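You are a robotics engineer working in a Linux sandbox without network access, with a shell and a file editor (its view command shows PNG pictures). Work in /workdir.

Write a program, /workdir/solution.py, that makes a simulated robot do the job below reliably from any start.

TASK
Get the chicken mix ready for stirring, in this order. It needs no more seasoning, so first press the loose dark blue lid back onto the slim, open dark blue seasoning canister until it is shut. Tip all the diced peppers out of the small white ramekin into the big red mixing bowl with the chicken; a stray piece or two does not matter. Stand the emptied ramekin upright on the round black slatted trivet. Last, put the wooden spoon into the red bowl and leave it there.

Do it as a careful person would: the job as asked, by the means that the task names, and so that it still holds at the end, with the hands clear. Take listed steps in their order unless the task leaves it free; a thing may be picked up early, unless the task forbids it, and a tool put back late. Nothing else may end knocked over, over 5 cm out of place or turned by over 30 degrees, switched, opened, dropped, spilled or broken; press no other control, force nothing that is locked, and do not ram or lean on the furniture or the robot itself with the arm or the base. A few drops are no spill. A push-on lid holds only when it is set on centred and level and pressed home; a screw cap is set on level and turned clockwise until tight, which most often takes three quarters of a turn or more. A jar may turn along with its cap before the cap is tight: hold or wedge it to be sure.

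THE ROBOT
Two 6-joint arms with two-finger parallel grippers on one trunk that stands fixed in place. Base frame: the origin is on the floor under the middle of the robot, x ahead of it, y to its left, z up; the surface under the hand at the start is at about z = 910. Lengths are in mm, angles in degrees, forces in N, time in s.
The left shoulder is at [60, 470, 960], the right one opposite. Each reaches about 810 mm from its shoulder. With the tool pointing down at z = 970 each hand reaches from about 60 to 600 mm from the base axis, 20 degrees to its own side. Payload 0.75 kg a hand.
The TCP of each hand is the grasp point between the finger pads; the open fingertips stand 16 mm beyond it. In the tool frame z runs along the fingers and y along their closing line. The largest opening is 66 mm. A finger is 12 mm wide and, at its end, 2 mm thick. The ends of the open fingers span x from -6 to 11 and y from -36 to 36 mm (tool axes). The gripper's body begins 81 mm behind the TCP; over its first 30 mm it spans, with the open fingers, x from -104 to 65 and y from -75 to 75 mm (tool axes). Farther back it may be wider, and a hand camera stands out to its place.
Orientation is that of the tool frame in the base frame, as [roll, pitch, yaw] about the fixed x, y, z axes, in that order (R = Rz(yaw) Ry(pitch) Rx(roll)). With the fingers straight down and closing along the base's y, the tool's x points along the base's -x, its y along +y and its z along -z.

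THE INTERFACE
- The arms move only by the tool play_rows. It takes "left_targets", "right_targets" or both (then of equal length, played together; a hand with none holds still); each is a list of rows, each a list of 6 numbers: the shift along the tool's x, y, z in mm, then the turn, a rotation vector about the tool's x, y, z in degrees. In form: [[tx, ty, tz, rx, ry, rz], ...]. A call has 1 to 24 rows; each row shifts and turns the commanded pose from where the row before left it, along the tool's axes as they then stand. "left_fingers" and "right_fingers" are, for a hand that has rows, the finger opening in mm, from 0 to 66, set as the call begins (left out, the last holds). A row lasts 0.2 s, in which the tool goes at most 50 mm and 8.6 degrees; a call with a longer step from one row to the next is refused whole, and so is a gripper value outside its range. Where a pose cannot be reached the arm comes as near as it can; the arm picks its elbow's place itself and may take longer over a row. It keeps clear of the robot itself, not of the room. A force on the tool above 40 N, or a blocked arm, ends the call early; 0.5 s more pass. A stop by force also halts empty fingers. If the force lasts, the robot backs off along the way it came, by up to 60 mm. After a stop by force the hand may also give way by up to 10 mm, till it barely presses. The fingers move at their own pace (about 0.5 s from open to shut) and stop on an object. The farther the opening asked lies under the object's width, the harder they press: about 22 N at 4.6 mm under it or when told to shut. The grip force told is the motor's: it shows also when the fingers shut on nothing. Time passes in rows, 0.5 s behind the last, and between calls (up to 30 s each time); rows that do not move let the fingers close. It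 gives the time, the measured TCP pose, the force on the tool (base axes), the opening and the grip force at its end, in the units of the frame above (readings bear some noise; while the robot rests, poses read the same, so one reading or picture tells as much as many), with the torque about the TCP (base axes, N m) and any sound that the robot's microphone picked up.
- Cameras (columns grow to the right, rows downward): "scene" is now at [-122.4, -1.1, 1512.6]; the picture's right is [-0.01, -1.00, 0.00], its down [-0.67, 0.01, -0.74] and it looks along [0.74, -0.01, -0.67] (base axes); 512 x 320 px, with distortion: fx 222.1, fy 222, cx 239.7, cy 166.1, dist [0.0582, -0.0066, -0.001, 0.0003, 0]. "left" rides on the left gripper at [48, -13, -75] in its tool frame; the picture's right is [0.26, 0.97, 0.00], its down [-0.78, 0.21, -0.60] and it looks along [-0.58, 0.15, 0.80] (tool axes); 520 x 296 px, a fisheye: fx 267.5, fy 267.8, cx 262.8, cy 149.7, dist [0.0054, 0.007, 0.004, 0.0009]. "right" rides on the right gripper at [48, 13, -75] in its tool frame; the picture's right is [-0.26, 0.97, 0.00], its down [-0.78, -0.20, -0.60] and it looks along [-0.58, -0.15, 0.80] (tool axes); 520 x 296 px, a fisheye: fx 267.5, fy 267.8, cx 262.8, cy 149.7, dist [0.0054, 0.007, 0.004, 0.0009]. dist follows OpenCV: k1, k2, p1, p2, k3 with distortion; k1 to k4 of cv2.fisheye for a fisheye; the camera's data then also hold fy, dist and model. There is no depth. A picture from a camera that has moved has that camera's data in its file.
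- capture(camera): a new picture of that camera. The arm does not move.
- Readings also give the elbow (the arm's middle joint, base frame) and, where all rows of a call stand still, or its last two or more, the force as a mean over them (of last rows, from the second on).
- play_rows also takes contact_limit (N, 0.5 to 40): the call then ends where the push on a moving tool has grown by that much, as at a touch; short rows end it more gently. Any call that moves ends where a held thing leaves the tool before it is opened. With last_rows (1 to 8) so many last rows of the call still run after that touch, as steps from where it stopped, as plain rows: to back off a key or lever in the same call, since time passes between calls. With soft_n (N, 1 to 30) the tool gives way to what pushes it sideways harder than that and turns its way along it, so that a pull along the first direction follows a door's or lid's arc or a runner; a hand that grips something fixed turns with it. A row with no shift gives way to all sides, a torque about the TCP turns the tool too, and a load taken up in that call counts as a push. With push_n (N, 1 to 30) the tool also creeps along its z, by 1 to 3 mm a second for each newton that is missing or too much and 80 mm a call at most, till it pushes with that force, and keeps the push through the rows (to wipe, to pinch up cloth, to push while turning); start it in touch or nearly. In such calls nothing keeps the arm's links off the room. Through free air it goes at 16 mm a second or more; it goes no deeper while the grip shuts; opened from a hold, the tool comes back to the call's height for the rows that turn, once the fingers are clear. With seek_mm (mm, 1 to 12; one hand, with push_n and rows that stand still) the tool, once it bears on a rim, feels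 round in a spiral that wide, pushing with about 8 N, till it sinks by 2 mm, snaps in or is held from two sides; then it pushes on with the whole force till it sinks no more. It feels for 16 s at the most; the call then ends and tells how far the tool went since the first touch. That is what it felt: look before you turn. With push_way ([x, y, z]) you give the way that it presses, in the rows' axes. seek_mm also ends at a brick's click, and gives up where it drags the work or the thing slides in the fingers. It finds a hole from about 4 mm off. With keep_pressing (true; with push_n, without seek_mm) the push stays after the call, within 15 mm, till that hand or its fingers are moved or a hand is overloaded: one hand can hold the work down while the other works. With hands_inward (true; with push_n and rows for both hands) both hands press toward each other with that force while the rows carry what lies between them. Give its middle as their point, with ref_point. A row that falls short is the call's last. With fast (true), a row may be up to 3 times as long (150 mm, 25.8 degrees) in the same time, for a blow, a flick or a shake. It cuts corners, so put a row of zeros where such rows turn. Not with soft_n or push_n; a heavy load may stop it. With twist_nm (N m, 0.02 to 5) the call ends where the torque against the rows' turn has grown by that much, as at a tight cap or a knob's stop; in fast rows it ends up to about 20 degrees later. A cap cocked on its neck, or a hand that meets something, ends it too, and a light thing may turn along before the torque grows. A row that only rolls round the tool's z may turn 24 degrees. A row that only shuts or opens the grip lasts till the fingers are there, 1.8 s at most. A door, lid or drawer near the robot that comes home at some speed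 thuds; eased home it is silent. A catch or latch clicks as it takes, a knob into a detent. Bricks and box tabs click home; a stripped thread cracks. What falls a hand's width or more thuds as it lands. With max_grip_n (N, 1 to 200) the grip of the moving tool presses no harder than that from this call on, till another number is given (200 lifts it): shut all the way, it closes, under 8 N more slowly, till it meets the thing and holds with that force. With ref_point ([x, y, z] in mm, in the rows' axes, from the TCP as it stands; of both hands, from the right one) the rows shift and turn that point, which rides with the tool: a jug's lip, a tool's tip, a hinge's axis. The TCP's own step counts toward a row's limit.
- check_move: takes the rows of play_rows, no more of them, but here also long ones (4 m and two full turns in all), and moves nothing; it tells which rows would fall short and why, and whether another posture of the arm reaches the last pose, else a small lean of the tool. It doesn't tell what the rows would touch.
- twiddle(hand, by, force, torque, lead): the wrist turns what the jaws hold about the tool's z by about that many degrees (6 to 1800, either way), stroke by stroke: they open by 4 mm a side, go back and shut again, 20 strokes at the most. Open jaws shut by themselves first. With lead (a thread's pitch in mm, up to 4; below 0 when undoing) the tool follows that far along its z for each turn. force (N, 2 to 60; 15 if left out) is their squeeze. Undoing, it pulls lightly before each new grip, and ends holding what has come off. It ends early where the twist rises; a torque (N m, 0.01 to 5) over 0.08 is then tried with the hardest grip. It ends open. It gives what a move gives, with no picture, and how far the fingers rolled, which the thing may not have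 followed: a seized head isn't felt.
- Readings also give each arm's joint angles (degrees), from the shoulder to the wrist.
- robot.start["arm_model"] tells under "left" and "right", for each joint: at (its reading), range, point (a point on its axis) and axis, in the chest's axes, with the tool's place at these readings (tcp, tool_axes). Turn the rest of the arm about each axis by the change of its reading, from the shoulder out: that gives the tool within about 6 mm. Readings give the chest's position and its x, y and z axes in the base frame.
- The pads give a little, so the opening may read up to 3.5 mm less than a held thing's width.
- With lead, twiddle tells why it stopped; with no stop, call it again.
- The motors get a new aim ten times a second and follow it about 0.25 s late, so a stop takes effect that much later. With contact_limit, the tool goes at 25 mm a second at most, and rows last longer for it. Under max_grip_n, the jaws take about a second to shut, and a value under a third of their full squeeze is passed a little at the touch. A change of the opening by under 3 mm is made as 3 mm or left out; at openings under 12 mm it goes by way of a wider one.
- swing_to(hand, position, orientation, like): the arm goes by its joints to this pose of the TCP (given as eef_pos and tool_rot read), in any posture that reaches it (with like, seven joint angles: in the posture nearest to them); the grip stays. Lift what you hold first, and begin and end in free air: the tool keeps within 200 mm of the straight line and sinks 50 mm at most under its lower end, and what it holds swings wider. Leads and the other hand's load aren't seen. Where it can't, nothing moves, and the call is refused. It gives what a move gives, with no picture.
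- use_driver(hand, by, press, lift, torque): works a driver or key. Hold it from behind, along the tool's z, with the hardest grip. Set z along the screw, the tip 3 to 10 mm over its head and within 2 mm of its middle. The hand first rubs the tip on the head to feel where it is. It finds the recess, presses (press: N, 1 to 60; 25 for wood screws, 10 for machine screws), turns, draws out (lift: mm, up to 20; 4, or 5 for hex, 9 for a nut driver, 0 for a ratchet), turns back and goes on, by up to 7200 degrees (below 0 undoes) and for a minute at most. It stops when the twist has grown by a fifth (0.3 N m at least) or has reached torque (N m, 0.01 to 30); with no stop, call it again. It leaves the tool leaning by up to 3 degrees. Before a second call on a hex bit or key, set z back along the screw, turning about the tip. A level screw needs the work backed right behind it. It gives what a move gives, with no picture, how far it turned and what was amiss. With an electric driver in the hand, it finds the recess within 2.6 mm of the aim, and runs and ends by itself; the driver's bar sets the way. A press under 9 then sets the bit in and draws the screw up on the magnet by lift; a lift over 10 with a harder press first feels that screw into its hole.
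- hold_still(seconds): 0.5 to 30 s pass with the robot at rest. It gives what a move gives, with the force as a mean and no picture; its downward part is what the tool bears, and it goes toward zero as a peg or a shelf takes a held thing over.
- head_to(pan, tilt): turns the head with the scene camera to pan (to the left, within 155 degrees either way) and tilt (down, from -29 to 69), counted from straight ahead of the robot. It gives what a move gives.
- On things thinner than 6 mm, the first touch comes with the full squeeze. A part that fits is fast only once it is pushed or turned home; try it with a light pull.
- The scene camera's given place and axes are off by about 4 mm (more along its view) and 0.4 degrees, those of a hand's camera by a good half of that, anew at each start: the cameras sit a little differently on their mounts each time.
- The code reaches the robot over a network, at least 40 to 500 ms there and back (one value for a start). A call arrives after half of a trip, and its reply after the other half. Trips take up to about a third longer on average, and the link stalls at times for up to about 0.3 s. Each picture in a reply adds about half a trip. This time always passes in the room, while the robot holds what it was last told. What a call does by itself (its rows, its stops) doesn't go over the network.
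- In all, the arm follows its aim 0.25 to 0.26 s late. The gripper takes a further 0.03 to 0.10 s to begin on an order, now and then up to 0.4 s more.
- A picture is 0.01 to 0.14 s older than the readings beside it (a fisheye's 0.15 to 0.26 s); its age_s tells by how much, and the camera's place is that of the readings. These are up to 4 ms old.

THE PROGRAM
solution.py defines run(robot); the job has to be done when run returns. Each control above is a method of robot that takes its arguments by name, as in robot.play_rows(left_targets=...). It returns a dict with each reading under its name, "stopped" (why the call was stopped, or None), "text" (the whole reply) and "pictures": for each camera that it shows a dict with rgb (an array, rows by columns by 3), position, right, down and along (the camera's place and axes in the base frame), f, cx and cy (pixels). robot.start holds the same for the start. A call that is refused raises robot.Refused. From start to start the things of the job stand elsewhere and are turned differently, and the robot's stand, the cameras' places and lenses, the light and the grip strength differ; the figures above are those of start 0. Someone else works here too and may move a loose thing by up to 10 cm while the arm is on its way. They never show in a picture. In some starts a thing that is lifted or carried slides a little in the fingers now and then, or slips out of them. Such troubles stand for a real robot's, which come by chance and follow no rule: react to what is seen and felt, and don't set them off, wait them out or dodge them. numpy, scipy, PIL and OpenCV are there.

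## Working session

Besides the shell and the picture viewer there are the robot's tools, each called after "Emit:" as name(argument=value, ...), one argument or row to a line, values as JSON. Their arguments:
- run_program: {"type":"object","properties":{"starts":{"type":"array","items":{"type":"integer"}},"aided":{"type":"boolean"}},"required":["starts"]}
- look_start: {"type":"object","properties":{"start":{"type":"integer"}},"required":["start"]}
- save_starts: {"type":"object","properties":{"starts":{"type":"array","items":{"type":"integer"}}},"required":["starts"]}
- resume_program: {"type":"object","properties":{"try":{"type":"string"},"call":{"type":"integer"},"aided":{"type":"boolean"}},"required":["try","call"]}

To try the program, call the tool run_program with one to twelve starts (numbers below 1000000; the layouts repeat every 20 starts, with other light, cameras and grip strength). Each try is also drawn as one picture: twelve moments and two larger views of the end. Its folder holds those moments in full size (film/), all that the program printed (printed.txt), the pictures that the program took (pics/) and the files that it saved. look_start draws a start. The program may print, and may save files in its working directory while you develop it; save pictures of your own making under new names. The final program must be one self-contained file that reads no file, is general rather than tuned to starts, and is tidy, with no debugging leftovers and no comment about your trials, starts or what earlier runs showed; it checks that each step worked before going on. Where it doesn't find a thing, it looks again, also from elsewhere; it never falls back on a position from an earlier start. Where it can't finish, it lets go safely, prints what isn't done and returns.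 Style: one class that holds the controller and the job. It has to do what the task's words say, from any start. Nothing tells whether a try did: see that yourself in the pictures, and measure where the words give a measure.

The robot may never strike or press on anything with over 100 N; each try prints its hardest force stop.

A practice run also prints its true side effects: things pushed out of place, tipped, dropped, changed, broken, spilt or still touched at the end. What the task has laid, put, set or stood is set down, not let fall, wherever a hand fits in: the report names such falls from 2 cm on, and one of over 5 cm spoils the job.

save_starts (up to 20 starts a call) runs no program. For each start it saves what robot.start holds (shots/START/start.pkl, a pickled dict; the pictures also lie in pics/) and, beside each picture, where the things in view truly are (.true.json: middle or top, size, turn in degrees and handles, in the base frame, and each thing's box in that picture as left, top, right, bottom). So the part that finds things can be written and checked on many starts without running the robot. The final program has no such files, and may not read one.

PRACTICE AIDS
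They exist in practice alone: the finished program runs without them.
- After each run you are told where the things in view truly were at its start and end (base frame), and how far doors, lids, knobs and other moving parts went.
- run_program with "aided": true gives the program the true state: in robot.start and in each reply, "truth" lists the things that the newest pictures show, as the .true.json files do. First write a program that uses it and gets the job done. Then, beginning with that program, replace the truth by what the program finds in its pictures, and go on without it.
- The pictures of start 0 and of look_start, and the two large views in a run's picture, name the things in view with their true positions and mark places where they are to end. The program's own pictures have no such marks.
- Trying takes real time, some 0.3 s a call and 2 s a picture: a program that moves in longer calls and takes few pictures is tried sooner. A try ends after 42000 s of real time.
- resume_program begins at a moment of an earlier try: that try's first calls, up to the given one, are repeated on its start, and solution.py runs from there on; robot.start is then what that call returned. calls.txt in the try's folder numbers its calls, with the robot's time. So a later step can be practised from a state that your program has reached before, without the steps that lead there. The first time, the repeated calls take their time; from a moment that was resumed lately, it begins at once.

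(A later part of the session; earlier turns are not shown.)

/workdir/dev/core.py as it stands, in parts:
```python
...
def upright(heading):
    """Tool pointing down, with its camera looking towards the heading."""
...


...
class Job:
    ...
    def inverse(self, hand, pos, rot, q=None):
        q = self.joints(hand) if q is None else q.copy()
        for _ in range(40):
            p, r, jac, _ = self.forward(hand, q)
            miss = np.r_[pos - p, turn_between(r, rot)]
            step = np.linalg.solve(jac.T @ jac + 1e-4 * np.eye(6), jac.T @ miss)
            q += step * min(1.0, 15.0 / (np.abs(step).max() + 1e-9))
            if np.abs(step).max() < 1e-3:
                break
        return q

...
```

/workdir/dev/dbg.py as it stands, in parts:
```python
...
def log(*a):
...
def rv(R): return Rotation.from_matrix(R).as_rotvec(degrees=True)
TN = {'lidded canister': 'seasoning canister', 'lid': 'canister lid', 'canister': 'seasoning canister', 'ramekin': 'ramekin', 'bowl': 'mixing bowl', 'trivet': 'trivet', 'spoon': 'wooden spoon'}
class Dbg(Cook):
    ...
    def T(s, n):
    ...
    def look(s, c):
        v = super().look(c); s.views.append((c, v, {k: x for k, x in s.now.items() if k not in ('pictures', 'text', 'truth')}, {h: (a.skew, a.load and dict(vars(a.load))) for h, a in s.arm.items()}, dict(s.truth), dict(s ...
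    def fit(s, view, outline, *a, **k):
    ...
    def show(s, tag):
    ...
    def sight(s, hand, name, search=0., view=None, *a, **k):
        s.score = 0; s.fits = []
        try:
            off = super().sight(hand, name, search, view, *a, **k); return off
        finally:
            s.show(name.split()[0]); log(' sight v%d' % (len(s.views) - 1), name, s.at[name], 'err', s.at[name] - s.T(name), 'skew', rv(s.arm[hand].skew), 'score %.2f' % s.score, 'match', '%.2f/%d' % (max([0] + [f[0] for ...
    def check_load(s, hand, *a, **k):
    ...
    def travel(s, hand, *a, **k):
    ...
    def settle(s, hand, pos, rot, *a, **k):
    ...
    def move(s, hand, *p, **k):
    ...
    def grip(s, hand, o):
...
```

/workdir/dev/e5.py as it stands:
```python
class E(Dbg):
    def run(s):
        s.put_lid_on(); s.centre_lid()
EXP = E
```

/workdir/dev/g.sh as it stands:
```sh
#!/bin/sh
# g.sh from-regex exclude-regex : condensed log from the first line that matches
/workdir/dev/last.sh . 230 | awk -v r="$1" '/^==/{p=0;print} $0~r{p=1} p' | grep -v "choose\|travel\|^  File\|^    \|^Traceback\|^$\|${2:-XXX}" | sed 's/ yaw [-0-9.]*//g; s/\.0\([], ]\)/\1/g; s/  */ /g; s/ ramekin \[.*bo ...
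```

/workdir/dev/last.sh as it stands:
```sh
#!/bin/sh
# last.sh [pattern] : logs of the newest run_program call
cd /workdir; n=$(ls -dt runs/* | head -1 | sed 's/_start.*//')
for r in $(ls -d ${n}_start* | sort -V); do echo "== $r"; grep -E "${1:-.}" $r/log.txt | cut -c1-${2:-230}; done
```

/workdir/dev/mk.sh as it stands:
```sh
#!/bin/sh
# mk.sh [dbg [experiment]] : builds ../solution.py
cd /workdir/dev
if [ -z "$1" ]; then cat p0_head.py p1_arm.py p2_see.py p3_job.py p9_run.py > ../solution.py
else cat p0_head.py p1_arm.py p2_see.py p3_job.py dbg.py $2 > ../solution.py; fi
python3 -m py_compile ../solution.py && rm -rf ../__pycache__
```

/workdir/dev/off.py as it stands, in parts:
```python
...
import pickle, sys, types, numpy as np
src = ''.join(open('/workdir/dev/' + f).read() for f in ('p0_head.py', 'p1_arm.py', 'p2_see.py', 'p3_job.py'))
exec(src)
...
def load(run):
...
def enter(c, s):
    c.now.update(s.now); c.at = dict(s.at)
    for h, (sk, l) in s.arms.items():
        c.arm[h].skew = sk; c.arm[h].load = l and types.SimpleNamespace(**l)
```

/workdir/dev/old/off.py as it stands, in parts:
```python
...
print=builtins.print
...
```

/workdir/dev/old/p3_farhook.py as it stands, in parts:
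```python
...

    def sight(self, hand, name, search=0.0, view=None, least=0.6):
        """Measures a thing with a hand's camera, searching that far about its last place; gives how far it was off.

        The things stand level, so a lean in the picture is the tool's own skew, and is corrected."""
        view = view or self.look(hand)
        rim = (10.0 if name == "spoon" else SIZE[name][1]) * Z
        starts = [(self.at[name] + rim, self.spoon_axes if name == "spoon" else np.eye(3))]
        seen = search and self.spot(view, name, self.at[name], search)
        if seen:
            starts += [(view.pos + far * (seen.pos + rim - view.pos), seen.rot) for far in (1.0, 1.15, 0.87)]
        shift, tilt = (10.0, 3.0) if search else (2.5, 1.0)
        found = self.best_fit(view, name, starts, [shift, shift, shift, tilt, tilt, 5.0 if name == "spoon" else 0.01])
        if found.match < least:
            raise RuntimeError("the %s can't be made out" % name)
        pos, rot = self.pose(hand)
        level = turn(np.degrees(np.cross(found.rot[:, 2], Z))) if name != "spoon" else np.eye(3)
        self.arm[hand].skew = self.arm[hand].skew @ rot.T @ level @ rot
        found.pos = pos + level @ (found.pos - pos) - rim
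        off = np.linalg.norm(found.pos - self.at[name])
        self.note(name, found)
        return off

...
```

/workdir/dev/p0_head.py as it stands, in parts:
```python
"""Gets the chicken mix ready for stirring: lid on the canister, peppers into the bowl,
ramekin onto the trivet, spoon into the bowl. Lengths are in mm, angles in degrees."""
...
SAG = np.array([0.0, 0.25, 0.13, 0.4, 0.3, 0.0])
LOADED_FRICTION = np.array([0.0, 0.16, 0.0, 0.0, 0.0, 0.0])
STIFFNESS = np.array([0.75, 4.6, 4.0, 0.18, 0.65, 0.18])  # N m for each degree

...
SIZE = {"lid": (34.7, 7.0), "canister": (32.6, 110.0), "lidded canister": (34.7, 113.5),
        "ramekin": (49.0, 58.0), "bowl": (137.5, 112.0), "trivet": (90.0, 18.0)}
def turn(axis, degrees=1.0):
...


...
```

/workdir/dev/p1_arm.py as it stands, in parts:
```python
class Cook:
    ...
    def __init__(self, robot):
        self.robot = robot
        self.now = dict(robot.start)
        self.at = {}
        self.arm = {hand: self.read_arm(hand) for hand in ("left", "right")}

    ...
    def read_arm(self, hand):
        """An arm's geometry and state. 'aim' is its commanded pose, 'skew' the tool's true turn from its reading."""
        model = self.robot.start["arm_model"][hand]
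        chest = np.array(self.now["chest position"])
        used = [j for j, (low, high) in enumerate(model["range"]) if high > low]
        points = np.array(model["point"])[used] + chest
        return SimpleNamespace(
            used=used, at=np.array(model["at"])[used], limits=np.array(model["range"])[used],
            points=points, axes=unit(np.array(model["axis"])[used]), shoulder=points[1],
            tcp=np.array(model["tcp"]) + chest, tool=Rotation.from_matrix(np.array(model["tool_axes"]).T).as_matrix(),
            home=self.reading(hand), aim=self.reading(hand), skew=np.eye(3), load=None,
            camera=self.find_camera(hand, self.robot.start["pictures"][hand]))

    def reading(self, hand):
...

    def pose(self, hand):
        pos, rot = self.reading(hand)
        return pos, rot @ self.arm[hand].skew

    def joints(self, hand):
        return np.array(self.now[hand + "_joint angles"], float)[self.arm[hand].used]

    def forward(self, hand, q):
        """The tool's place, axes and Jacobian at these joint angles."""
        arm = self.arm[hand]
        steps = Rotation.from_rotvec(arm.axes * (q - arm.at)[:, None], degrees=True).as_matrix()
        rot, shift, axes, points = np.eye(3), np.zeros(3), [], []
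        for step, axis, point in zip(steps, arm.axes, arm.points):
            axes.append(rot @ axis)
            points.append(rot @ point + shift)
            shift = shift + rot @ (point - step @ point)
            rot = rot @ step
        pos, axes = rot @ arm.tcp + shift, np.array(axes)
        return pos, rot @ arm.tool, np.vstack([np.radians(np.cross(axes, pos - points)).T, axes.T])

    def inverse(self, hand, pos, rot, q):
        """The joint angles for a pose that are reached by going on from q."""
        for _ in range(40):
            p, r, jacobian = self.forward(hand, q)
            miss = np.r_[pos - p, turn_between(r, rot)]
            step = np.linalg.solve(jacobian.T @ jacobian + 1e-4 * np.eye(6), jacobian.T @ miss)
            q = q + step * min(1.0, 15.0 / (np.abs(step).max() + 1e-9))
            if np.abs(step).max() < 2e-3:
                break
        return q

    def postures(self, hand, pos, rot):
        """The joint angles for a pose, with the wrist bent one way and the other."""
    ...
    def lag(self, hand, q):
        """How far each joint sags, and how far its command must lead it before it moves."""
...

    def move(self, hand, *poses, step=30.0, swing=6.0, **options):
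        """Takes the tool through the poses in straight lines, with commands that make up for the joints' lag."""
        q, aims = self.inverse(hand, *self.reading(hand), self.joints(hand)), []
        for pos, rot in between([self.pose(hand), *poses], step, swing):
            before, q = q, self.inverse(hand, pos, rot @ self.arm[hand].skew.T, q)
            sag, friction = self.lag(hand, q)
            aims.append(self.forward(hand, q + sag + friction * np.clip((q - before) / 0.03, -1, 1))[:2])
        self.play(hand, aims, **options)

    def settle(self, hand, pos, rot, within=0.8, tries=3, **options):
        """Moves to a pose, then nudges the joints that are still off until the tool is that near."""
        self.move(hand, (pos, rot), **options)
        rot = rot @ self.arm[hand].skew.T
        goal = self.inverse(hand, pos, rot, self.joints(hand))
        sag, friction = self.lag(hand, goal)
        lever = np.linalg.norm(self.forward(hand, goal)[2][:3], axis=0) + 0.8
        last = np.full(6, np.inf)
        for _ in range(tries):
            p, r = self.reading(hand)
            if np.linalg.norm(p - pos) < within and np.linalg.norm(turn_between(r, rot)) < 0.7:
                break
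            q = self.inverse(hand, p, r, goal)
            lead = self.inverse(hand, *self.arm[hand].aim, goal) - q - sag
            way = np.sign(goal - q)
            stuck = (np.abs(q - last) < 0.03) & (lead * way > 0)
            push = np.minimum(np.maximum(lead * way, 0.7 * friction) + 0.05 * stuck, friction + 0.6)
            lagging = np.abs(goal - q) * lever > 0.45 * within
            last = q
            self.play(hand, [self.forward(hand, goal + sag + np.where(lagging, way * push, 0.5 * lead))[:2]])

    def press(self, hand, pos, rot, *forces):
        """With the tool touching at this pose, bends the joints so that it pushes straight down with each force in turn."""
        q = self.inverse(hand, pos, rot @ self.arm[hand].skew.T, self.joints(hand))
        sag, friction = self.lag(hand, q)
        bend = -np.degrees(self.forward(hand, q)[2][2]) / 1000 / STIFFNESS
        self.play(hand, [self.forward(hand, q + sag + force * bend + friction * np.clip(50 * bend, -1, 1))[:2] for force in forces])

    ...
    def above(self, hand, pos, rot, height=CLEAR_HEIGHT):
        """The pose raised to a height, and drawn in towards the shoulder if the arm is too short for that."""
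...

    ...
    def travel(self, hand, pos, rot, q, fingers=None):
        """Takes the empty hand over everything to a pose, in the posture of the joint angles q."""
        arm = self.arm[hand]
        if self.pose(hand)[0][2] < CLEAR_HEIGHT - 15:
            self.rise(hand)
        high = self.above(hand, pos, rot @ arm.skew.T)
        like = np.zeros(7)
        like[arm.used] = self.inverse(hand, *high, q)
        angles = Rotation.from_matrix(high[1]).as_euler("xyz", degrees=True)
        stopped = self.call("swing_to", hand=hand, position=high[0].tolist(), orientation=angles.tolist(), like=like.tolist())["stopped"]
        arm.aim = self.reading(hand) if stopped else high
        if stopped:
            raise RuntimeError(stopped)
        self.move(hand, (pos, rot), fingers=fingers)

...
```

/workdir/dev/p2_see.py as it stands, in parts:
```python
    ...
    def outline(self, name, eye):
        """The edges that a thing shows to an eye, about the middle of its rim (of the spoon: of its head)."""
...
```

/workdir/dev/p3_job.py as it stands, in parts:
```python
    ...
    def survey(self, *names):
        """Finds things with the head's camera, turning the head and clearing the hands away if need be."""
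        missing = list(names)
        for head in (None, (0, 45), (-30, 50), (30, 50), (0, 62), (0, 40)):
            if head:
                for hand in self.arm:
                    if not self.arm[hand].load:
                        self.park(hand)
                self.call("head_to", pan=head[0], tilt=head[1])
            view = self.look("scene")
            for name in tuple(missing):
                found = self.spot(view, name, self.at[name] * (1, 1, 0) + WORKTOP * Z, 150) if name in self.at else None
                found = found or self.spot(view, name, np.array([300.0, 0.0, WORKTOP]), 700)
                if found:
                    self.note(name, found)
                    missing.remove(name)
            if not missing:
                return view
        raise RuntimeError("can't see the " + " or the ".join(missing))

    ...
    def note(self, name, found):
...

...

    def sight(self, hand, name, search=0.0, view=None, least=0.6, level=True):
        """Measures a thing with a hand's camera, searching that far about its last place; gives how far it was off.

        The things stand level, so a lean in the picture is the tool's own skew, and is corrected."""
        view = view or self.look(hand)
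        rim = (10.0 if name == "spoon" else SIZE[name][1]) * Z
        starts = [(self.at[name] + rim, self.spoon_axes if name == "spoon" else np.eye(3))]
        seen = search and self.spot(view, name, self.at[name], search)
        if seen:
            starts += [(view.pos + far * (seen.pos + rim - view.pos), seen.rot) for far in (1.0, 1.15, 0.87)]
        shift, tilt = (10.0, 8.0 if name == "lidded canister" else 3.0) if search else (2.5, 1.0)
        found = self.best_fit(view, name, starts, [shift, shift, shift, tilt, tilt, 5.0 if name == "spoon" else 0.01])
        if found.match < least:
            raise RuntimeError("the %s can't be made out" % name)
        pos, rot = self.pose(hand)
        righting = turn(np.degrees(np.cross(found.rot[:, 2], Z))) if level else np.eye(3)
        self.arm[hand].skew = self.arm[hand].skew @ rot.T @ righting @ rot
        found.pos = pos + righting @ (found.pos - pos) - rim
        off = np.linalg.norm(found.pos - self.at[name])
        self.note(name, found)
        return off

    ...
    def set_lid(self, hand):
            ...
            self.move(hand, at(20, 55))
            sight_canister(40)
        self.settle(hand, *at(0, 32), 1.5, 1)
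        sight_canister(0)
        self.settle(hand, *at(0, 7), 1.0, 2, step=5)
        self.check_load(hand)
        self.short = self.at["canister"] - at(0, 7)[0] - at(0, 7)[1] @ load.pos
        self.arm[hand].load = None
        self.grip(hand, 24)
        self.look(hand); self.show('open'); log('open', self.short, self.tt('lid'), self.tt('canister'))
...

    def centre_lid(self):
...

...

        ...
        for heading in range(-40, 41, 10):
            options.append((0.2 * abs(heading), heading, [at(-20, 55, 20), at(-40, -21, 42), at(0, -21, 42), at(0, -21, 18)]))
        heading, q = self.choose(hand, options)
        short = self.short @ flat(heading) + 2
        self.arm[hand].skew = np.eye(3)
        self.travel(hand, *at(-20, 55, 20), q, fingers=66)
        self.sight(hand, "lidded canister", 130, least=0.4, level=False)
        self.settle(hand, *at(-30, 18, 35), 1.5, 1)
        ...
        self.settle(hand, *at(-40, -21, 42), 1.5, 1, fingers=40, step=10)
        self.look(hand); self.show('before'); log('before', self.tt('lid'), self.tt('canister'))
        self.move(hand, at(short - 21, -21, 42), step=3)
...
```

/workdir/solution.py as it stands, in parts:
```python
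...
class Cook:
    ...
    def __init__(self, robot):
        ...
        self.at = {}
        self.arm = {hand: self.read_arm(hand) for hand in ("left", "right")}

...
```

```bash
cd /workdir; dev/g.sh "grip 0"
```

```text
== runs/044_start0
 grip 0 c39 t=58 pos [ 191.8 -223. 913.4] lead [ 1.5 -0.5 5.3] F [-3.1 8.6 -0.3] w 8.2 g 21.9 q [ 101 17 134 -63 87 -116]
 load v11 lid [-3.7 2.1 40.5] tilt [14.8 -4.6] at [ 270.1 -235.4 925.3] w 6.1 g 22 match 0.88/10 | true lid [272, -228, 928] tilt 16 can [400, -280, 965] tilt 0
 load v12 lid [-3.8 2. 41.1] tilt [ 0.3 -0. ] at [ 367.2 -280.8 1073.8] w 6.1 g 22.1 match 0.95/1 | true lid [368, -275, 1077] tilt 0 can [400, -280, 965] tilt 0
 sight v12 can [ 398.8 -286.8 903.8] err [-1.2 -6.8 -6.2] skew [-2.1 -1. -0.8] score 0.77 match 0.94/1
 load v13 lid [-3.7 1.9 40.7] tilt [-0.1 -0.5] at [ 385.4 -284.7 1045.2] w 6.1 g 21.6 match 0.91/4 | true lid [386, -278, 1047] tilt 1 can [400, -280, 965] tilt 0
 sight v13 can [ 398.2 -287. 905. ] err [-1.8 -7. -5. ] skew [-2. -1. -0.5] score 0.00 match 0.81/2
 load v14 lid [-3.8 1.8 41. ] tilt [0. 0.1] at [ 386.3 -284.8 1021.9] w 6.1 g 22.1 match 0.69/10 | true lid [387, -277, 1024] tilt 1 can [400, -280, 965] tilt 0
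 grip 24 c48 t=71 pos [ 346.6 -274.2 1018.3] lead [ 0.1 -0.9 1.1] F [-0.2 -2.7 0.5] w 24 g 0 q [ 69 1 142 -100 83 -127]
open [ 12.1 -2.1 -117. ] lid [386, -277, 1022] tilt 10 can [400, -280, 965] tilt 0
landed lid [353, -271, 1020] tilt 8 can [400, -280, 965] tilt 0
 TEXT 53 ['heard: thud']
survey c55 lidded can [ 323.9 -252.5] [-76.1 27.5]
 sight v18 lidded can [ 323.9 -252.5 910. ] err [-76.1 27.5 0. ] skew [0. 0. 0.] score 0.51 match 0.23/8
RuntimeError: the lidded can can't be made out
END t=84 calls 58 lid [323, -253, 914] tilt 180 can [400, -280, 965] tilt 0
== runs/044_start1
 grip 0 c35 t=59 pos [ 190.5 -243.9 909.6] lead [-0.1 -0.2 3.9] F [-2.8 8.3 -0.5] w 8.2 g 28.5 q [ 103 14 140 -63 84 -116]
 load v11 lid [-2.5 2.1 41.1] tilt [15.4 -3.5] at [ 270.2 -254.3 923.1] w 6.1 g 29 match 0.91/1 | true lid [271, -229, 930] tilt 16 can [400, -280, 965] tilt 0
 load v12 lid [-2.6 1.9 41.7] tilt [ 0.3 -0.2] at [ 377.7 -273.5 1073.9] w 5.9 g 28.8 match 0.88/10 | true lid [376, -249, 1085] tilt 2 can [400, -280, 965] tilt 0
 sight v12 can [ 391.1 -303. 903.2] err [ -8.9 -23. -6.8] skew [-5.6 -2.6 0.2] score 0.91 match 0.95/3
 load v13 lid [-2.7 1.8 42.8] tilt [-0.1 0.1] at [ 361.4 -295. 1068.2] w 5.9 g 29 match 0.88/10 | true lid [358, -271, 1076] tilt 2 can [400, -280, 965] tilt 0
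 sight v13 can [ 399.3 -307.5 899. ] err [ -0.7 -27.5 -11. ] skew [-4.3 -2.6 0.3] score 0.75 match 0.92/1
 load v14 lid [-2.8 1.8 42.8] tilt [ 0.3 -0.2] at [ 388.3 -306.5 1039.9] w 5.9 g 28.7 match 0.91/4 | true lid [386, -279, 1047] tilt 1 can [400, -280, 965] tilt 0
 sight v14 can [ 397.1 -307.4 899.9] err [ -2.9 -27.4 -10.1] skew [-3.5 -2.6 -0.3] score 0.00 match 0.95/1
 load v15 lid [-2.7 1.6 42.4] tilt [-0.5 -0.4] at [ 385.8 -305.1 1017.2] w 5.9 g 28.9 match 0.80/10 | true lid [383, -277, 1024] tilt 1 can [400, -280, 965] tilt 0
 grip 24 c46 t=74 pos [ 344.3 -295. 1012.6] lead [0.2 0.2 1.5] F [-0.1 0. 6.5] w 23.9 g 0 q [ 67 -2 148 -103 80 -124]
open [ 10.7 -1.9 -117. ] lid [383, -276, 1021] tilt 11 can [400, -280, 965] tilt 0
landed lid [383, -276, 1021] tilt 12 can [400, -280, 965] tilt 0
survey c53 lidded can [ 392.5 -278.1] [-7.5 1.9]
 sight v19 lidded can [ 376. -271.9 904. ] err [-24. 8.1 -6. ] skew [0. 0. 0.] score 0.69 match 0.87/8
 sight v20 lidded can [ 386.3 -279.6 900.4] err [-13.7 0.4 -9.6] skew [0. 0. 0.] score 1.00 match 0.72/8
before lid [303, -344, 928] tilt 156 can [400, -280, 965] tilt 0
pushed lid [302, -339, 914] tilt 180 can [412, -280, 965] tilt 0
swept lid [302, -339, 914] tilt 180 can [413, -281, 965] tilt 0
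 sight v24 lidded can [ 410.2 -276.9 895.1] err [ -2.8 4.1 -14.9] skew [ 0. -0. -0.] score 0.00 match 0.63/2
centred lid [302, -339, 914] tilt 180 can [413, -281, 965] tilt 0
 press 10 c71 t=113 pos [ 399.5 -275. 1012.3] lead [-0.8 -0.1 0.6] F [-0.3 0.4 2.8]
 press 16 c72 t=115 pos [ 394.5 -275. 1003.5] lead [-0.7 0.8 2.1] F [-1.5 -2.3 2.7]
 press 21 c73 t=117 pos [ 389.7 -272.7 998.7] lead [-0.1 -0.7 0.9] F [-1.8 -2.4 2.8]
 press 25 c74 t=119 pos [ 385.8 -271.4 994.7] lead [ 0.4 -1.4 0.2] F [1.1 2. 5.4]
 press 29 c75 t=121 pos [ 382.3 -271. 992. ] lead [ 0.5 -1.2 -1.7] F [-8.7 -4.5 2.1]
RuntimeError: the lid has not snapped home
END t=125 calls 76 lid [302, -339, 914] tilt 180 can [410, -277, 965] tilt 0
== runs/044_start5
 grip 0 c38 t=53 pos [ 201.6 -226.3 911.1] lead [0.3 0.2 6.1] F [-0.6 6.4 -0.5] w 8.2 g 26.3 q [ 101 14 140 -69 82 -115]
 load v11 lid [ 0.4 1.1 42.1] tilt [15.7 -4. ] at [ 281.4 -235.8 923.1] w 5.4 g 25.8 match 0.87/10 | true lid [271, -196, 930] tilt 16 can [400, -230, 965] tilt 0
 load v12 lid [ 0.5 1.1 42.3] tilt [0.8 0.2] at [ 382.8 -232.8 1075.9] w 5.4 g 25.9 match 0.90/1 | true lid [367, -195, 1087] tilt 5 can [400, -230, 965] tilt 0
 sight v12 can [ 395.2 -268.2 905.6] err [ -4.8 -38.2 -4.4] skew [-6. -7.1 -3.4] score 0.94 match 0.87/8
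 load v13 lid [ 0.3 -1.3 42.1] tilt [ 2.8 -2.8] at [ 365.1 -265.3 1069.2] w 5.4 g 26 match 0.87/10 | true lid [349, -229, 1081] tilt 2 can [400, -230, 965] tilt 0
 sight v13 can [ 411.7 -278.1 897.8] err [ 11.7 -48.1 -12.2] skew [-5.1 -7.1 -4.1] score 0.75 match 0.92/1
 load v14 lid [ 0.2 -1.2 42. ] tilt [0.1 0.4] at [ 401.3 -281.1 1039.4] w 5.4 g 26 match 0.89/10 | true lid [386, -239, 1046] tilt 3 can [400, -230, 965] tilt 0
 sight v14 can [ 410.7 -275.1 902. ] err [ 10.7 -45.1 -8. ] skew [-3.2 -7. -4.5] score 0.00 match 0.88/2
 load v15 lid [ 0.4 -1.1 41.4] tilt [ 0.1 -0.1] at [ 398.8 -275.3 1018.6] w 5.4 g 25.8 match 0.81/10 | true lid [383, -232, 1024] tilt 3 can [400, -230, 965] tilt 0
 grip 24 c52 t=68 pos [ 357.6 -276.1 1015.7] lead [ 0.7 -0.8 7.6] F [ 1.5 5.6 -6.9] w 24.4 g 0.1 q [ 60 -3 152 -124 74 -114]
open [ 11.9 -0. -117. ] lid [382, -232, 1021] tilt 11 can [400, -230, 965] tilt 0
landed lid [375, -231, 1020] tilt 13 can [400, -230, 965] tilt 0
survey c59 lidded can [ 395. -234.7] [-5. -4.7]
 sight v19 lidded can [ 363.8 -227.1 903.2] err [-36.2 2.9 -6.8] skew [0. 0. 0.] score 1.00 match 0.74/8
 sight v20 lidded can [ 378. -245.4 890.8] err [-22. -15.4 -19.2] skew [-0. -0. 0.] score 0.99 match 0.77/8
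before lid [375, -231, 1020] tilt 13 can [400, -230, 965] tilt 0
pushed lid [388, -227, 1021] tilt 9 can [400, -230, 965] tilt 0
swept lid [402, -235, 1022] tilt 6 can [406, -235, 965] tilt 0
 sight v24 lidded can [ 410.3 -237.5 895.7] err [ 4.3 -1.5 -14.3] skew [-0. 0. 0.] score 1.00 match 0.79/8
centred lid [402, -235, 1022] tilt 5 can [406, -236, 965] tilt 0
 move miss [2.5 0.7 9.6]
 TEXT 80 ['heard: snap']
 press 10 c80 t=104 pos [ 408.5 -237.3 1035.4] lead [-10.2 1.6 -22.4] F [11.2 7.6 29.7]
END t=105 calls 81 lid [395, -233, 1018] tilt 0 can [395, -233, 965] tilt 0
```

```bash
cd /workdir/dev; ls ../runs | tr '\n' ' ' | cut -c1-1500; echo; cat > t_cal.py <<'E'
exec(open('off.py').read())
import glob,os,re
TN = {'lid': 'canister lid', 'canister': 'seasoning canister', 'ramekin': 'ramekin'}
data={}
for d in sorted(glob.glob('../runs/0[34]*_start*/views.pkl')):
    run=d.split('/')[2]
    try: c,V=load(run)
    except Exception as e: print(run,'skip',repr(e)[:50]); continue
    for line in open('../runs/%s/log.txt'%run):
        m=re.match(r' sight v(\d+) (lid|canister|ramekin) \[([^\]]*)\] err.*skew \[([^\]]*)\].*match ([\d.]+)',line)
        if not m or float(m[5])<0.8: continue
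        i,name=int(m[1]),m[2]; s=V[i]; enter(c,s); h=s.cam
        t=s.truth.get(TN[name])
        if not t or t['tilt']>1: continue
        at=np.array(m[3].split(),float); sk=turn(np.array(m[4].split(),float))
        pos,rot=c.reading(h)
        p=(rot@sk).T@(at+SIZE[name][1]*Z-pos); n=(rot@sk).T@Z
        f=c.fit(s.view,lambda e:c.outline(name,e),pos+rot@s.arms[h][0]@p,turn(np.degrees(np.cross(Z,rot@s.arms[h][0]@n))),[10,10,10,10,10,.01],(5,3,2))
        R=rot@s.arms[h][0]
        q=c.joints(h)
        data.setdefault((int(run.split('start')[1]),h),[]).append(dict(run=run,i=i,name=name,q=q,pos=pos,rot=rot,p=R.T@(f.pos-pos),n=R.T@f.rot[:,2],true=np.array(t['centre'])+SIZE[name][1]/2*Z,J=c.forward(h,q)[2],lever=c.lag(h,q)[0]/np.maximum(SAG,1e-9),match=f.match))
pickle.dump(data,open('cal.pkl','wb'))
print({k:len(v) for k,v in data.items()})
E
python3 t_cal.py
```

```text
002_start0 003_start4 004_start0 004_start6 005_start1 005_start14 005_start9 006_start0 006_start6 007_start0 007_start3 007_start6 008_start0 009_start0 010_start0 010_start6 011_start0 014_start0 014_start15 015_start15 016_start0 016_start15 016_start3 016_start6 017_start0 017_start15 018_start0 018_start3 018_start9 019_start0 019_start12 019_start3 019_start9 020_start0 021_start0 021_start16 021_start17 021_start2 021_start5 022_start0 022_start16 022_start2 023_start0 024_start0 025_start0 025_start1 026_start0 026_start1 027_start0 027_start1 028_start0 029_start0 030_start1 030_start16 030_start2 030_start3 030_start4 030_start5 030_start6 030_start7 031_start0 031_start1 032_start0 033_start0 033_start1 034_start0 035_start0 036_start0 036_start1 037_start0 038_start0 038_start1 039_start0 039_start1 040_start0 040_start1 041_start0 041_start1 042_start0 042_start1 042_start2 042_start5 043_start0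 043_start1 043_start2 043_start5 044_start0 044_start1 044_start5 

{(0, 'right'): 58, (1, 'right'): 47, (2, 'right'): 13, (5, 'right'): 24}
```

```bash
cd /workdir/dev; cat > t_cal2.py <<'E'
import pickle,numpy as np
np.set_printoptions(precision=1,suppress=True,linewidth=200)
D=pickle.load(open('cal.pkl','rb'))
def rows(o):
    P=o['pos']+o['rot']@o['p']; N=o['rot']@o['n']; J=o['J']
    Jp=J[:3]+np.radians(np.cross(J[3:].T,o['rot']@o['p'])).T
    Jn=np.cross(J[3:].T,N).T[:2]
    return np.vstack([Jp,Jn]), np.r_[o['true']-P,-np.degrees(N[:2])]
W=np.array([.4,.4,.4,1,1])
for k,obs in D.items():
    for mode in ('none','const','const+grav'):
        A=[];b=[]
        for o in obs:
            a,r=rows(o)
            if mode=='const+grav': a=np.hstack([a,(a*o['lever'])[:,1:5]])
            A.append(a*W[:,None]);b.append(r*W)
        A=np.vstack(A);b=np.concatenate(b)
        x=np.linalg.solve(A.T@A+np.eye(A.shape[1])/9,A.T@b)*(mode!='none')
        r=((b-A@x).reshape(-1,5)/W)
        print(k,mode,'rms',np.sqrt((r**2).mean(0)),'max',np.abs(r).max(0),x if mode!='none' else '')
E
python3 t_cal2.py
```

```text
(0, 'right') none rms [3.9 5.1 6.4 1.4 2.4] max [ 8.1  8.2 16.1  2.4  8. ] 
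(0, 'right') const rms [1.4 1.9 2.5 0.6 1.6] max [ 5.9  9.9 15.2  2.4  6.3] [ 0.1  0.6 -0.7 -1.5  1.2 -0.6]
(0, 'right') const+grav rms [1.5 1.9 2.3 0.7 1.5] max [ 6.2 10.  15.   2.3  6.1] [ 0.2  1.9 -0.5 -1.7  1.2 -0.5  0.4  0.1 -0.4  0.2]
(1, 'right') none rms [ 7.3 17.9 10.5  3.3  3.4] max [13.4 30.9 17.2  5.6 10.2] 
(1, 'right') const rms [2.2 1.8 2.5 0.9 1.2] max [9.1 5.6 4.4 4.1 5.8] [ 1.5  1.  -0.9 -4.6  0.9  1.3]
(1, 'right') const+grav rms [2.2 1.8 1.8 1.1 1.2] max [9.  5.5 4.8 4.3 5.8] [ 1.5  3.1 -1.2 -4.6  0.9  1.5  0.7 -0.1 -0.   0.4]
(2, 'right') none rms [1.2 5.  3.3 0.3 0.6] max [2.4 7.  6.2 0.7 1.1] 
(2, 'right') const rms [0.8 0.7 1.3 0.4 0.7] max [1.3 1.2 2.2 0.9 1.5] [-0.3 -0.1  0.2  0.9  0.1  0.6]
(2, 'right') const+grav rms [0.6 0.7 0.8 0.4 0.5] max [1.2 1.3 1.8 0.8 1.1] [-0.2  0.4  0.3  0.4  0.4  0.7  0.1  0.2 -1.6  0.1]
(5, 'right') none rms [ 7.6 28.2 13.8  4.5  3.8] max [12.2 38.  23.   7.1  5.9] 
(5, 'right') const rms [3.5 1.  3.3 1.2 0.6] max [12.3  3.3  8.9  2.6  1.6] [ 2.7  0.7 -0.8 -5.9  0.1 -1.4]
(5, 'right') const+grav rms [3.3 1.1 2.6 1.2 0.6] max [12.1  2.8  8.8  2.6  1.5] [ 2.7  3.5 -1.5 -6.2  0.2 -1.3  0.9 -0.2 -1.   0.7]
```

```bash
cd /workdir/dev; mkdir -p old/c6; cp p*.py dbg.py off.py old/c6/; python3 - <<'E'
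def rep(s,a,b,n=1):
    assert s.count(a)>=1,a
    return s.replace(a,b)
s=open('p1_arm.py').read()
s=rep(s,'''"""An arm's geometry and state. 'aim' is its commanded pose, 'skew' the tool's true turn from its reading."""''','''"""An arm's geometry and state. 'aim' is its commanded pose; 'offsets' are how far its joints are from their readings."""''')
s=rep(s,"aim=self.reading(hand), skew=np.eye(3), load=None,","aim=self.reading(hand), offsets=np.zeros(6), sightings=[], load=None,")
s=rep(s,'''    def pose(self, hand):
        pos, rot = self.reading(hand)
        return pos, rot @ self.arm[hand].skew

    def joints(self, hand):
        return np.array(self.now[hand + "_joint angles"], float)[self.arm[hand].used]
''','''    def joints(self, hand):
        """The true joint angles, worked out from the tool's reading, which is finer than their own."""
        arm = self.arm[hand]
        return self.inverse(hand, *self.reading(hand), np.array(self.now[hand + "_joint angles"])[arm.used]) + arm.offsets

    def pose(self, hand):
        return self.forward(hand, self.joints(hand))[:2]

    def command(self, hand, q):
        """The pose that the robot reads, and is told, when its joints truly are at q."""
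        return self.forward(hand, q - self.arm[hand].offsets)[:2]

    def calibrate(self, hand, point, normal, place, doubts):
        """Fits the joints' offsets anew, adding that a point and a normal, seen in tool axes, are at 'place' and upright."""
        arm = self.arm[hand]
        arm.sightings.append((self.joints(hand) - arm.offsets, point, normal, place, np.array(doubts)))
        for _ in range(4):
            rows, misses = [np.diag(1 / OFFSET_SPREAD)], [-arm.offsets / OFFSET_SPREAD]
            for q, point, normal, place, doubts in arm.sightings:
                pos, rot, jacobian = self.forward(hand, q + arm.offsets)
                slopes = np.vstack([jacobian[:3] + np.radians(np.cross(jacobian[3:].T, rot @ point)).T,
                                    np.cross(jacobian[3:].T, rot @ normal).T[:2]])
                miss = np.r_[place - pos - rot @ point, -np.degrees(rot @ normal)[:2]]
                trust = 1 / np.hypot(doubts, 0.4 * miss)
                rows.append(slopes * trust[:, None])
                misses.append(miss * trust)
            arm.offsets = arm.offsets + np.linalg.lstsq(np.vstack(rows), np.concatenate(misses), rcond=None)[0]
''')
s=rep(s,'''        q, aims = self.inverse(hand, *self.reading(hand), self.joints(hand)), []''','''        q, aims = self.joints(hand), []''')
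s=rep(s,"self.inverse(hand, pos, rot @ self.arm[hand].skew.T, q)","self.inverse(hand, pos, rot, q)")
s=rep(s,"aims.append(self.forward(hand, q + sag + friction * np.clip((q - before) / 0.03, -1, 1))[:2])","aims.append(self.command(hand, q + sag + friction * np.clip((q - before) / 0.03, -1, 1)))")
s=rep(s,'''        rot = rot @ self.arm[hand].skew.T
        goal = self.inverse(hand, pos, rot, self.joints(hand))''','''        arm, goal = self.arm[hand], self.inverse(hand, pos, rot, self.joints(hand))''')
s=rep(s,'''            p, r = self.reading(hand)
''','''            p, r = self.pose(hand)
''')
s=rep(s,'''            q = self.inverse(hand, p, r, goal)
            lead = self.inverse(hand, *self.arm[hand].aim, goal) - q - sag''','''            q = self.joints(hand)
            lead = self.inverse(hand, *arm.aim, goal) + arm.offsets - q - sag''')
s=rep(s,"[self.forward(hand, goal + sag + np.where(lagging, way * push, 0.5 * lead))[:2]]","[self.command(hand, goal + sag + np.where(lagging, way * push, 0.5 * lead))]")
s=rep(s,"q = self.inverse(hand, pos, rot @ self.arm[hand].skew.T, self.joints(hand))","q = self.inverse(hand, pos, rot, self.joints(hand))")
s=rep(s,"[self.forward(hand, q + sag + force * bend + friction * np.clip(50 * bend, -1, 1))[:2] for force in forces]","[self.command(hand, q + sag + force * bend + friction * np.clip(50 * bend, -1, 1)) for force in forces]")
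s=rep(s,'''        high = self.above(hand, pos, rot @ arm.skew.T)
        like = np.zeros(7)
        like[arm.used] = self.inverse(hand, *high, q)
''','''        q = self.inverse(hand, *self.above(hand, pos, rot), q)
        high, like = self.command(hand, q), np.zeros(7)
        like[arm.used] = q - arm.offsets
''')
assert 'skew' not in s
open('p1_arm.py','w').write(s)

s=open('p0_head.py').read()
s=rep(s,"STIFFNESS = ","OFFSET_SPREAD = np.array([2.0, 1.5, 1.5, 3.5, 2.0, 2.0])  # how far the joints may be from their readings\nSTIFFNESS = ")
s=rep(s,"        self.at = {}\n","        self.at, self.surveyed = {}, {}\n")
open('p0_head.py','w').write(s)

s=open('p3_job.py').read()
s=rep(s,'''                    self.note(name, found)
                    missing''','''                    self.note(name, found)
                    self.surveyed[name] = found.pos
                    missing''')
s=rep(s,", least=0.6, level=True):",", least=0.6):")
s=s.replace(", level=False","")
s=rep(s,'''gives how far it was off.

        The things stand level, so a lean in the picture is the tool's own skew, and is corrected."""''','''gives how far it was off.

        The things stand level on the worktop, so what the picture says to the contrary goes to correct the arm."""''')
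a=s.index("        righting = turn(");b=s.index("        off = np.linalg.norm(found.pos - self.at[name])")
s=s[:a]+'''        point, axes = rot.T @ (found.pos - pos), rot.T @ found.rot
        if name in ("lid", "canister", "ramekin") and search:
            self.calibrate(hand, point, axes[:, 2], self.surveyed[name] + rim, (12.0, 12.0, 2.5, 1.0, 1.0))
            pos, rot = self.pose(hand)
        found.pos, found.rot = pos + rot @ point - rim, rot @ axes
'''+s[b:]
s=rep(s,"        self.arm[hand].skew = np.eye(3)\n","")
s=rep(s,"self.grip(hand, 24)","self.grip(hand, 46)")
a=s.index("        self.travel(hand, *at(-20, 55, 20), q, fingers=66)");b=s.index("        self.look(hand); self.show('before')")
s=s[:a]+'''        self.travel(hand, *at(-20, 55, 30), q, fingers=66)
        self.sight(hand, "lidded canister", 130, least=0.4)
        self.settle(hand, *at(-42, 12, 40), 1.5, 1)
        self.sight(hand, "lidded canister", 30, least=0.4)
        self.move(hand, at(-44, 12, 40), fingers=40, rest=2)
        self.settle(hand, *at(-42, -21, 40), 1.5, 1, step=10)
'''+s[b:]
s=s.replace("-21, 42)","-21, 40)").replace("at(-20, 55, 20)","at(-20, 55, 30)")
assert 'skew' not in s
open('p3_job.py','w').write(s)
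s=open('dbg.py').read()
s=s.replace("(a.skew, ","(a.offsets, ").replace("'skew', rv(s.arm[hand].skew)","'off', s.arm[hand].offsets")
open('dbg.py','w').write(s)
s=open('off.py').read()
s=s.replace("c.arm[h].skew = sk","c.arm[h].offsets = sk")
open('off.py','w').write(s)
E
./mk.sh dbg e5.py
```

```text
Traceback (most recent call last):
  File "<stdin>", line 67, in <module>
  File "<stdin>", line 2, in rep
AssertionError:         self.at = {}
```

Emit:
run_program(
  starts=[0,1,5],
  aided=true,
)

```text
start 0: the program ran to its end; ended at 1 s after 1 calls; force stops 0; side effects: none; picture: runs/045_start0/film.png
truly, at the start (base frame, mm): seasoning canister middle [400.0, -280.0, 965.0], turned -90.0 degrees; ramekin middle [360.0, 190.0, 939.0], turned -90.0 degrees; mixing bowl middle [400.0, -50.0, 966.0], turned -90.0 degrees; trivet middle [340.0, 360.0, 919.0], turned -90.0 degrees; wooden spoon middle [537.0, -345.0, 922.0], turned -89.0 degrees; canister lid middle [340.0, -380.0, 914.0], turned -90.0 degrees; spoon rest middle [537.0, -335.0, 917.0], turned -89.0 degrees; top worktop unit drawer middle [458.0, 370.0, 780.0], slid to 0.0 (shut 0.0, open 475.0)
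truly, at the end (base frame, mm): seasoning canister middle [400.0, -280.0, 965.0], turned -90.0 degrees; ramekin middle [360.0, 190.0, 939.0], turned -90.0 degrees; mixing bowl middle [400.0, -50.0, 966.0], turned -90.0 degrees; trivet middle [340.0, 360.0, 919.0], turned -90.0 degrees; wooden spoon middle [537.0, -345.0, 922.0], turned -89.0 degrees; canister lid middle [340.0, -380.0, 914.0], turned -90.0 degrees; spoon rest middle [537.0, -335.0, 917.0], turned -89.0 degrees; top worktop unit drawer middle [458.0, 370.0, 780.0], slid to 0.0 (shut 0.0, open 475.0)
truly, parts that move: top worktop unit drawer slides from 0 (shut) to 475 (open) mm: 0 at the start, 0 to 0 on the way, 0 at the end

start 1: the program ran to its end; ended at 1 s after 1 calls; force stops 0; side effects: none; picture: runs/045_start1/film.png
truly, at the start (base frame, mm): seasoning canister middle [400.0, -280.0, 965.0], turned -90.0 degrees; ramekin middle [360.0, 190.0, 939.0], turned -90.0 degrees; mixing bowl middle [400.0, -50.0, 966.0], turned -90.0 degrees; trivet middle [340.0, 360.0, 919.0], turned -90.0 degrees; wooden spoon middle [537.0, -345.0, 922.0], turned -89.0 degrees; canister lid middle [340.0, -380.0, 914.0], turned -90.0 degrees; spoon rest middle [537.0, -335.0, 917.0], turned -89.0 degrees; top worktop unit drawer middle [458.0, 370.0, 780.0], slid to 0.0 (shut 0.0, open 475.0); chip bowl middle [580.0, -750.0, 953.0], turned -90.0 degrees
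truly, at the end (base frame, mm): seasoning canister middle [400.0, -280.0, 965.0], turned -90.0 degrees; ramekin middle [360.0, 190.0, 939.0], turned -90.0 degrees; mixing bowl middle [400.0, -50.0, 966.0], turned -90.0 degrees; trivet middle [340.0, 360.0, 919.0], turned -90.0 degrees; wooden spoon middle [537.0, -345.0, 922.0], turned -89.0 degrees; canister lid middle [340.0, -380.0, 914.0], turned -90.0 degrees; spoon rest middle [537.0, -335.0, 917.0], turned -89.0 degrees; top worktop unit drawer middle [458.0, 370.0, 780.0], slid to 0.0 (shut 0.0, open 475.0); chip bowl middle [580.0, -750.0, 953.0], turned -90.0 degrees
truly, parts that move: top worktop unit drawer slides from 0 (shut) to 475 (open) mm: 0 at the start, 0 to 0 on the way, 0 at the end

start 5: the program ran to its end; ended at 0 s after 1 calls; force stops 0; side effects: none; picture: runs/045_start5/film.png
truly, at the start (base frame, mm): seasoning canister middle [400.0, -230.0, 965.0], turned -90.0 degrees; ramekin middle [360.0, 240.0, 939.0], turned -90.0 degrees; mixing bowl middle [400.0, 0.0, 966.0], turned -90.0 degrees; trivet middle [340.0, 410.0, 919.0], turned -90.0 degrees; wooden spoon middle [537.0, -295.0, 922.0], turned -89.0 degrees; canister lid middle [340.0, -330.0, 914.0], turned -90.0 degrees; spoon rest middle [537.0, -285.0, 917.0], turned -89.0 degrees; top worktop unit drawer middle [458.0, 420.0, 780.0], slid to 0.0 (shut 0.0, open 475.0); chip bowl middle [580.0, -700.0, 953.0], turned -90.0 degrees
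truly, at the end (base frame, mm): seasoning canister middle [400.0, -230.0, 965.0], turned -90.0 degrees; ramekin middle [360.0, 240.0, 939.0], turned -90.0 degrees; mixing bowl middle [400.0, 0.0, 966.0], turned -90.0 degrees; trivet middle [340.0, 410.0, 919.0], turned -90.0 degrees; wooden spoon middle [537.0, -295.0, 922.0], turned -89.0 degrees; canister lid middle [340.0, -330.0, 914.0], turned -90.0 degrees; spoon rest middle [537.0, -285.0, 917.0], turned -89.0 degrees; top worktop unit drawer middle [458.0, 420.0, 780.0], slid to 0.0 (shut 0.0, open 475.0); chip bowl middle [580.0, -700.0, 953.0], turned -90.0 degrees
truly, parts that move: top worktop unit drawer slides from 0 (shut) to 475 (open) mm: 0 at the start, 0 to 0 on the way, 0 at the end
```

```bash
cd /workdir; dev/g.sh "sight" "survey c[0-9]* \(can\|lid \)\|inside\|grip\|^ load" | sed 's/score.*match/m/; s/\[[^]]*\] err/err/'
```

```text
== runs/045_start0
== runs/045_start1
== runs/045_start5
```

```bash
cd /workdir/dev; tail -8 p0_head.py; cat > ed.py <<'E'
import re
class F:
    def __init__(s,f): s.f=f; s.s=open(f).read()
    def rep(s,a,b):
        assert a in s.s,(s.f,a)
        s.s=s.s.replace(a,b); return s
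    def cut(s,a,b,new):
        i=s.s.index(a); j=s.s.index(b,i+1); s.s=s.s[:i]+new+s.s[j:]; return s
    def save(s): open(s.f,'w').write(s.s)
E
python3 - <<'E'
from ed import *
f=F('p0_head.py')
f.rep("STIFFNESS = ","OFFSET_SPREAD = np.array([2.0, 1.5, 1.5, 3.5, 2.0, 2.0])  # how far the joints may be from their readings\nSTIFFNESS = ")
f.rep("        self.arm = {","        self.surveyed = {}\n        self.arm = {").save()
f=F('p3_job.py')
f.rep('''                    self.note(name, found)
                    missing''','''                    self.note(name, found)
                    self.surveyed[name] = found.pos
                    missing''')
f.rep(", least=0.6, level=True):",", least=0.6):").rep(", level=False","")
f.rep('''The things stand level, so a lean in the picture is the tool's own skew, and is corrected."""''','''The things stand level on the worktop, so what the picture says to the contrary goes to correct the arm."""''')
f.cut("        righting = turn(","        off = np.linalg.norm(found.pos - self.at[name])",'''        point, axes = rot.T @ (found.pos - pos), rot.T @ found.rot
        if name in ("lid", "canister", "ramekin") and search:
            self.calibrate(hand, point, axes[:, 2], self.surveyed[name] + rim, (12.0, 12.0, 2.5, 1.0, 1.0))
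            pos, rot = self.pose(hand)
        found.pos, found.rot = pos + rot @ point - rim, rot @ axes
''')
f.rep("        self.arm[hand].skew = np.eye(3)\n","").rep("self.grip(hand, 24)","self.grip(hand, 46)")
f.cut("        self.travel(hand, *at(-20, 55, 20), q, fingers=66)","        self.look(hand); self.show('before')",'''        self.travel(hand, *at(-20, 55, 30), q, fingers=66)
        self.sight(hand, "lidded canister", 130, least=0.4)
        self.settle(hand, *at(-42, 12, 40), 1.5, 1)
        self.sight(hand, "lidded canister", 30, least=0.4)
        self.move(hand, at(-44, 12, 40), fingers=40, rest=2)
        self.settle(hand, *at(-42, -21, 40), 1.5, 1, step=10)
''')
f.rep("-21, 42)","-21, 40)").rep("at(-20, 55, 20)","at(-20, 55, 30)")
assert 'skew' not in f.s
f.save()
F('dbg.py').rep("(a.skew, ","(a.offsets, ").rep("'skew', rv(s.arm[hand].skew)","'off', s.arm[hand].offsets").save()
F('off.py').rep("c.arm[h].skew = sk","c.arm[h].offsets = sk").save()
E
./mk.sh dbg e5.py; grep -n skew ../solution.py; echo built
```

```text
    "ramekin": (0.2, [("pepper", rings(50, 18, 35)), ("some green", rings(48, 10, 20, 30)), ("not pepper", rings(58, 47, 54))]),
    "bowl": (0.35, [("red", rings(112, 128, 134)), ("not red", rings(112, 142, 152))]),
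    "trivet": (0.65, [("dark", rings(18, 30, 60, 85)), ("not dark", rings(14, 98, 108))]),
    "spoon": (0.2, [("wood", rings(15, 8, 19)), ("not wood", rings(15, 48, 58)), ("wood", rings(15, 20) * (1.8, 1, 1)),
                    ("wood", HANDLE + 10 * Z), ("not wood", np.vstack([HANDLE + (0, side, 10) for side in (-14, 14)]))]),
}


614:        The things stand level, so a lean in the picture is the tool's own skew, and is corrected."""
627:        self.arm[hand].skew = self.arm[hand].skew @ rot.T @ righting @ rot
827:        self.arm[hand].skew = np.eye(3)
1092:        v = super().look(c); s.views.append((c, v, {k: x for k, x in s.now.items() if k not in ('pictures', 'text', 'truth')}, {h: (a.skew, a.load and dict(vars(a.load))) for h, a in s.arm.items()}, dict(s.truth), dict(s.at))); s.fits = []; return v
1115:            s.show(name.split()[0]); log(' sight v%d' % (len(s.views) - 1), name, s.at[name], 'err', s.at[name] - s.T(name), 'skew', rv(s.arm[hand].skew), 'score %.2f' % s.score, 'match', '%.2f/%d' % (max([0] + [f[0] for f in s.fits]), len(s.fits)))
builtTraceback (most recent call last):
  File "<stdin>", line 4, in <module>
  File "/workdir/dev/ed.py", line 5, in rep
    assert a in s.s,(s.f,a)
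           ^^^^^^^^
AssertionError: ('p0_head.py', '        self.arm = {')
```

```bash
cd /workdir/dev; python3 - <<'E'
from ed import *
F('p0_head.py').rep("STIFFNESS = ","OFFSET_SPREAD = np.array([2.0, 1.5, 1.5, 3.5, 2.0, 2.0])  # how far the joints may be from their readings\nSTIFFNESS = ").save()
F('p1_arm.py').rep("        self.at = {}\n","        self.at, self.surveyed, self.edge = {}, {}, 0.0\n").save()
f=F('p3_job.py')
f.rep('''                    self.note(name, found)
                    missing''','''                    self.note(name, found)
                    self.surveyed[name] = found.pos
                    missing''')
f.rep(", least=0.6, level=True):",", least=0.6):").rep(", level=False","")
f.rep('''The things stand level, so a lean in the picture is the tool's own skew, and is corrected."""''','''The things stand level on the worktop, so what the picture says to the contrary goes to correct the arm."""''')
f.cut("        righting = turn(","        off = np.linalg.norm(found.pos - self.at[name])",'''        point, axes = rot.T @ (found.pos - pos), rot.T @ found.rot
        if name in ("lid", "canister", "ramekin") and search:
            self.calibrate(hand, point, axes[:, 2], self.surveyed[name] + rim, (12.0, 12.0, 2.5, 1.0, 1.0))
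            pos, rot = self.pose(hand)
        found.pos, found.rot = pos + rot @ point - rim, rot @ axes
''')
f.rep("        self.arm[hand].skew = np.eye(3)\n","").rep("self.grip(hand, 24)","self.grip(hand, 46)")
f.cut("        self.travel(hand, *at(-20, 55, 20), q, fingers=66)","        self.look(hand); self.show('before')",'''        self.travel(hand, *at(-20, 55, 30), q, fingers=66)
        self.sight(hand, "lidded canister", 130, least=0.4)
        self.settle(hand, *at(-42, 12, 40), 1.5, 1)
        self.sight(hand, "lidded canister", 30, least=0.4)
        self.move(hand, at(-44, 12, 40), fingers=40, rest=2)
        self.settle(hand, *at(-42, -21, 40), 1.5, 1, step=10)
''')
f.rep("-21, 42)","-21, 40)").rep("at(-20, 55, 20)","at(-20, 55, 30)")
assert 'skew' not in f.s
f.save()
F('dbg.py').rep("(a.skew, ","(a.offsets, ").rep("'skew', rv(s.arm[hand].skew)","'off', s.arm[hand].offsets").save()
F('off.py').rep("c.arm[h].skew = sk","c.arm[h].offsets = sk").save()
E
./mk.sh dbg e5.py; grep -n "skew\|self.edge" ../solution.py | cut -c1-150; echo built
```

```text
113:        self.at, self.surveyed, self.edge = {}, {}, 0.0
202:        least = (points[:, 2] - np.where(points[:, 0] > self.edge - 20, WORKTOP, STAND))[:len(BODY)].min()
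731:        self.edge = lid[0] - inside
760:            return self.edgewise(hand, self.at["lid"] + turn(Z, -12 * side) @ (-back, aside * side, 3.5 + up), -12 * side, 14.0)
765:        if self.at["lid"][0] > self.edge + 34:
783:            rot = self.edgewise(hand, 0.0, heading, 5.0)[1]
built
```

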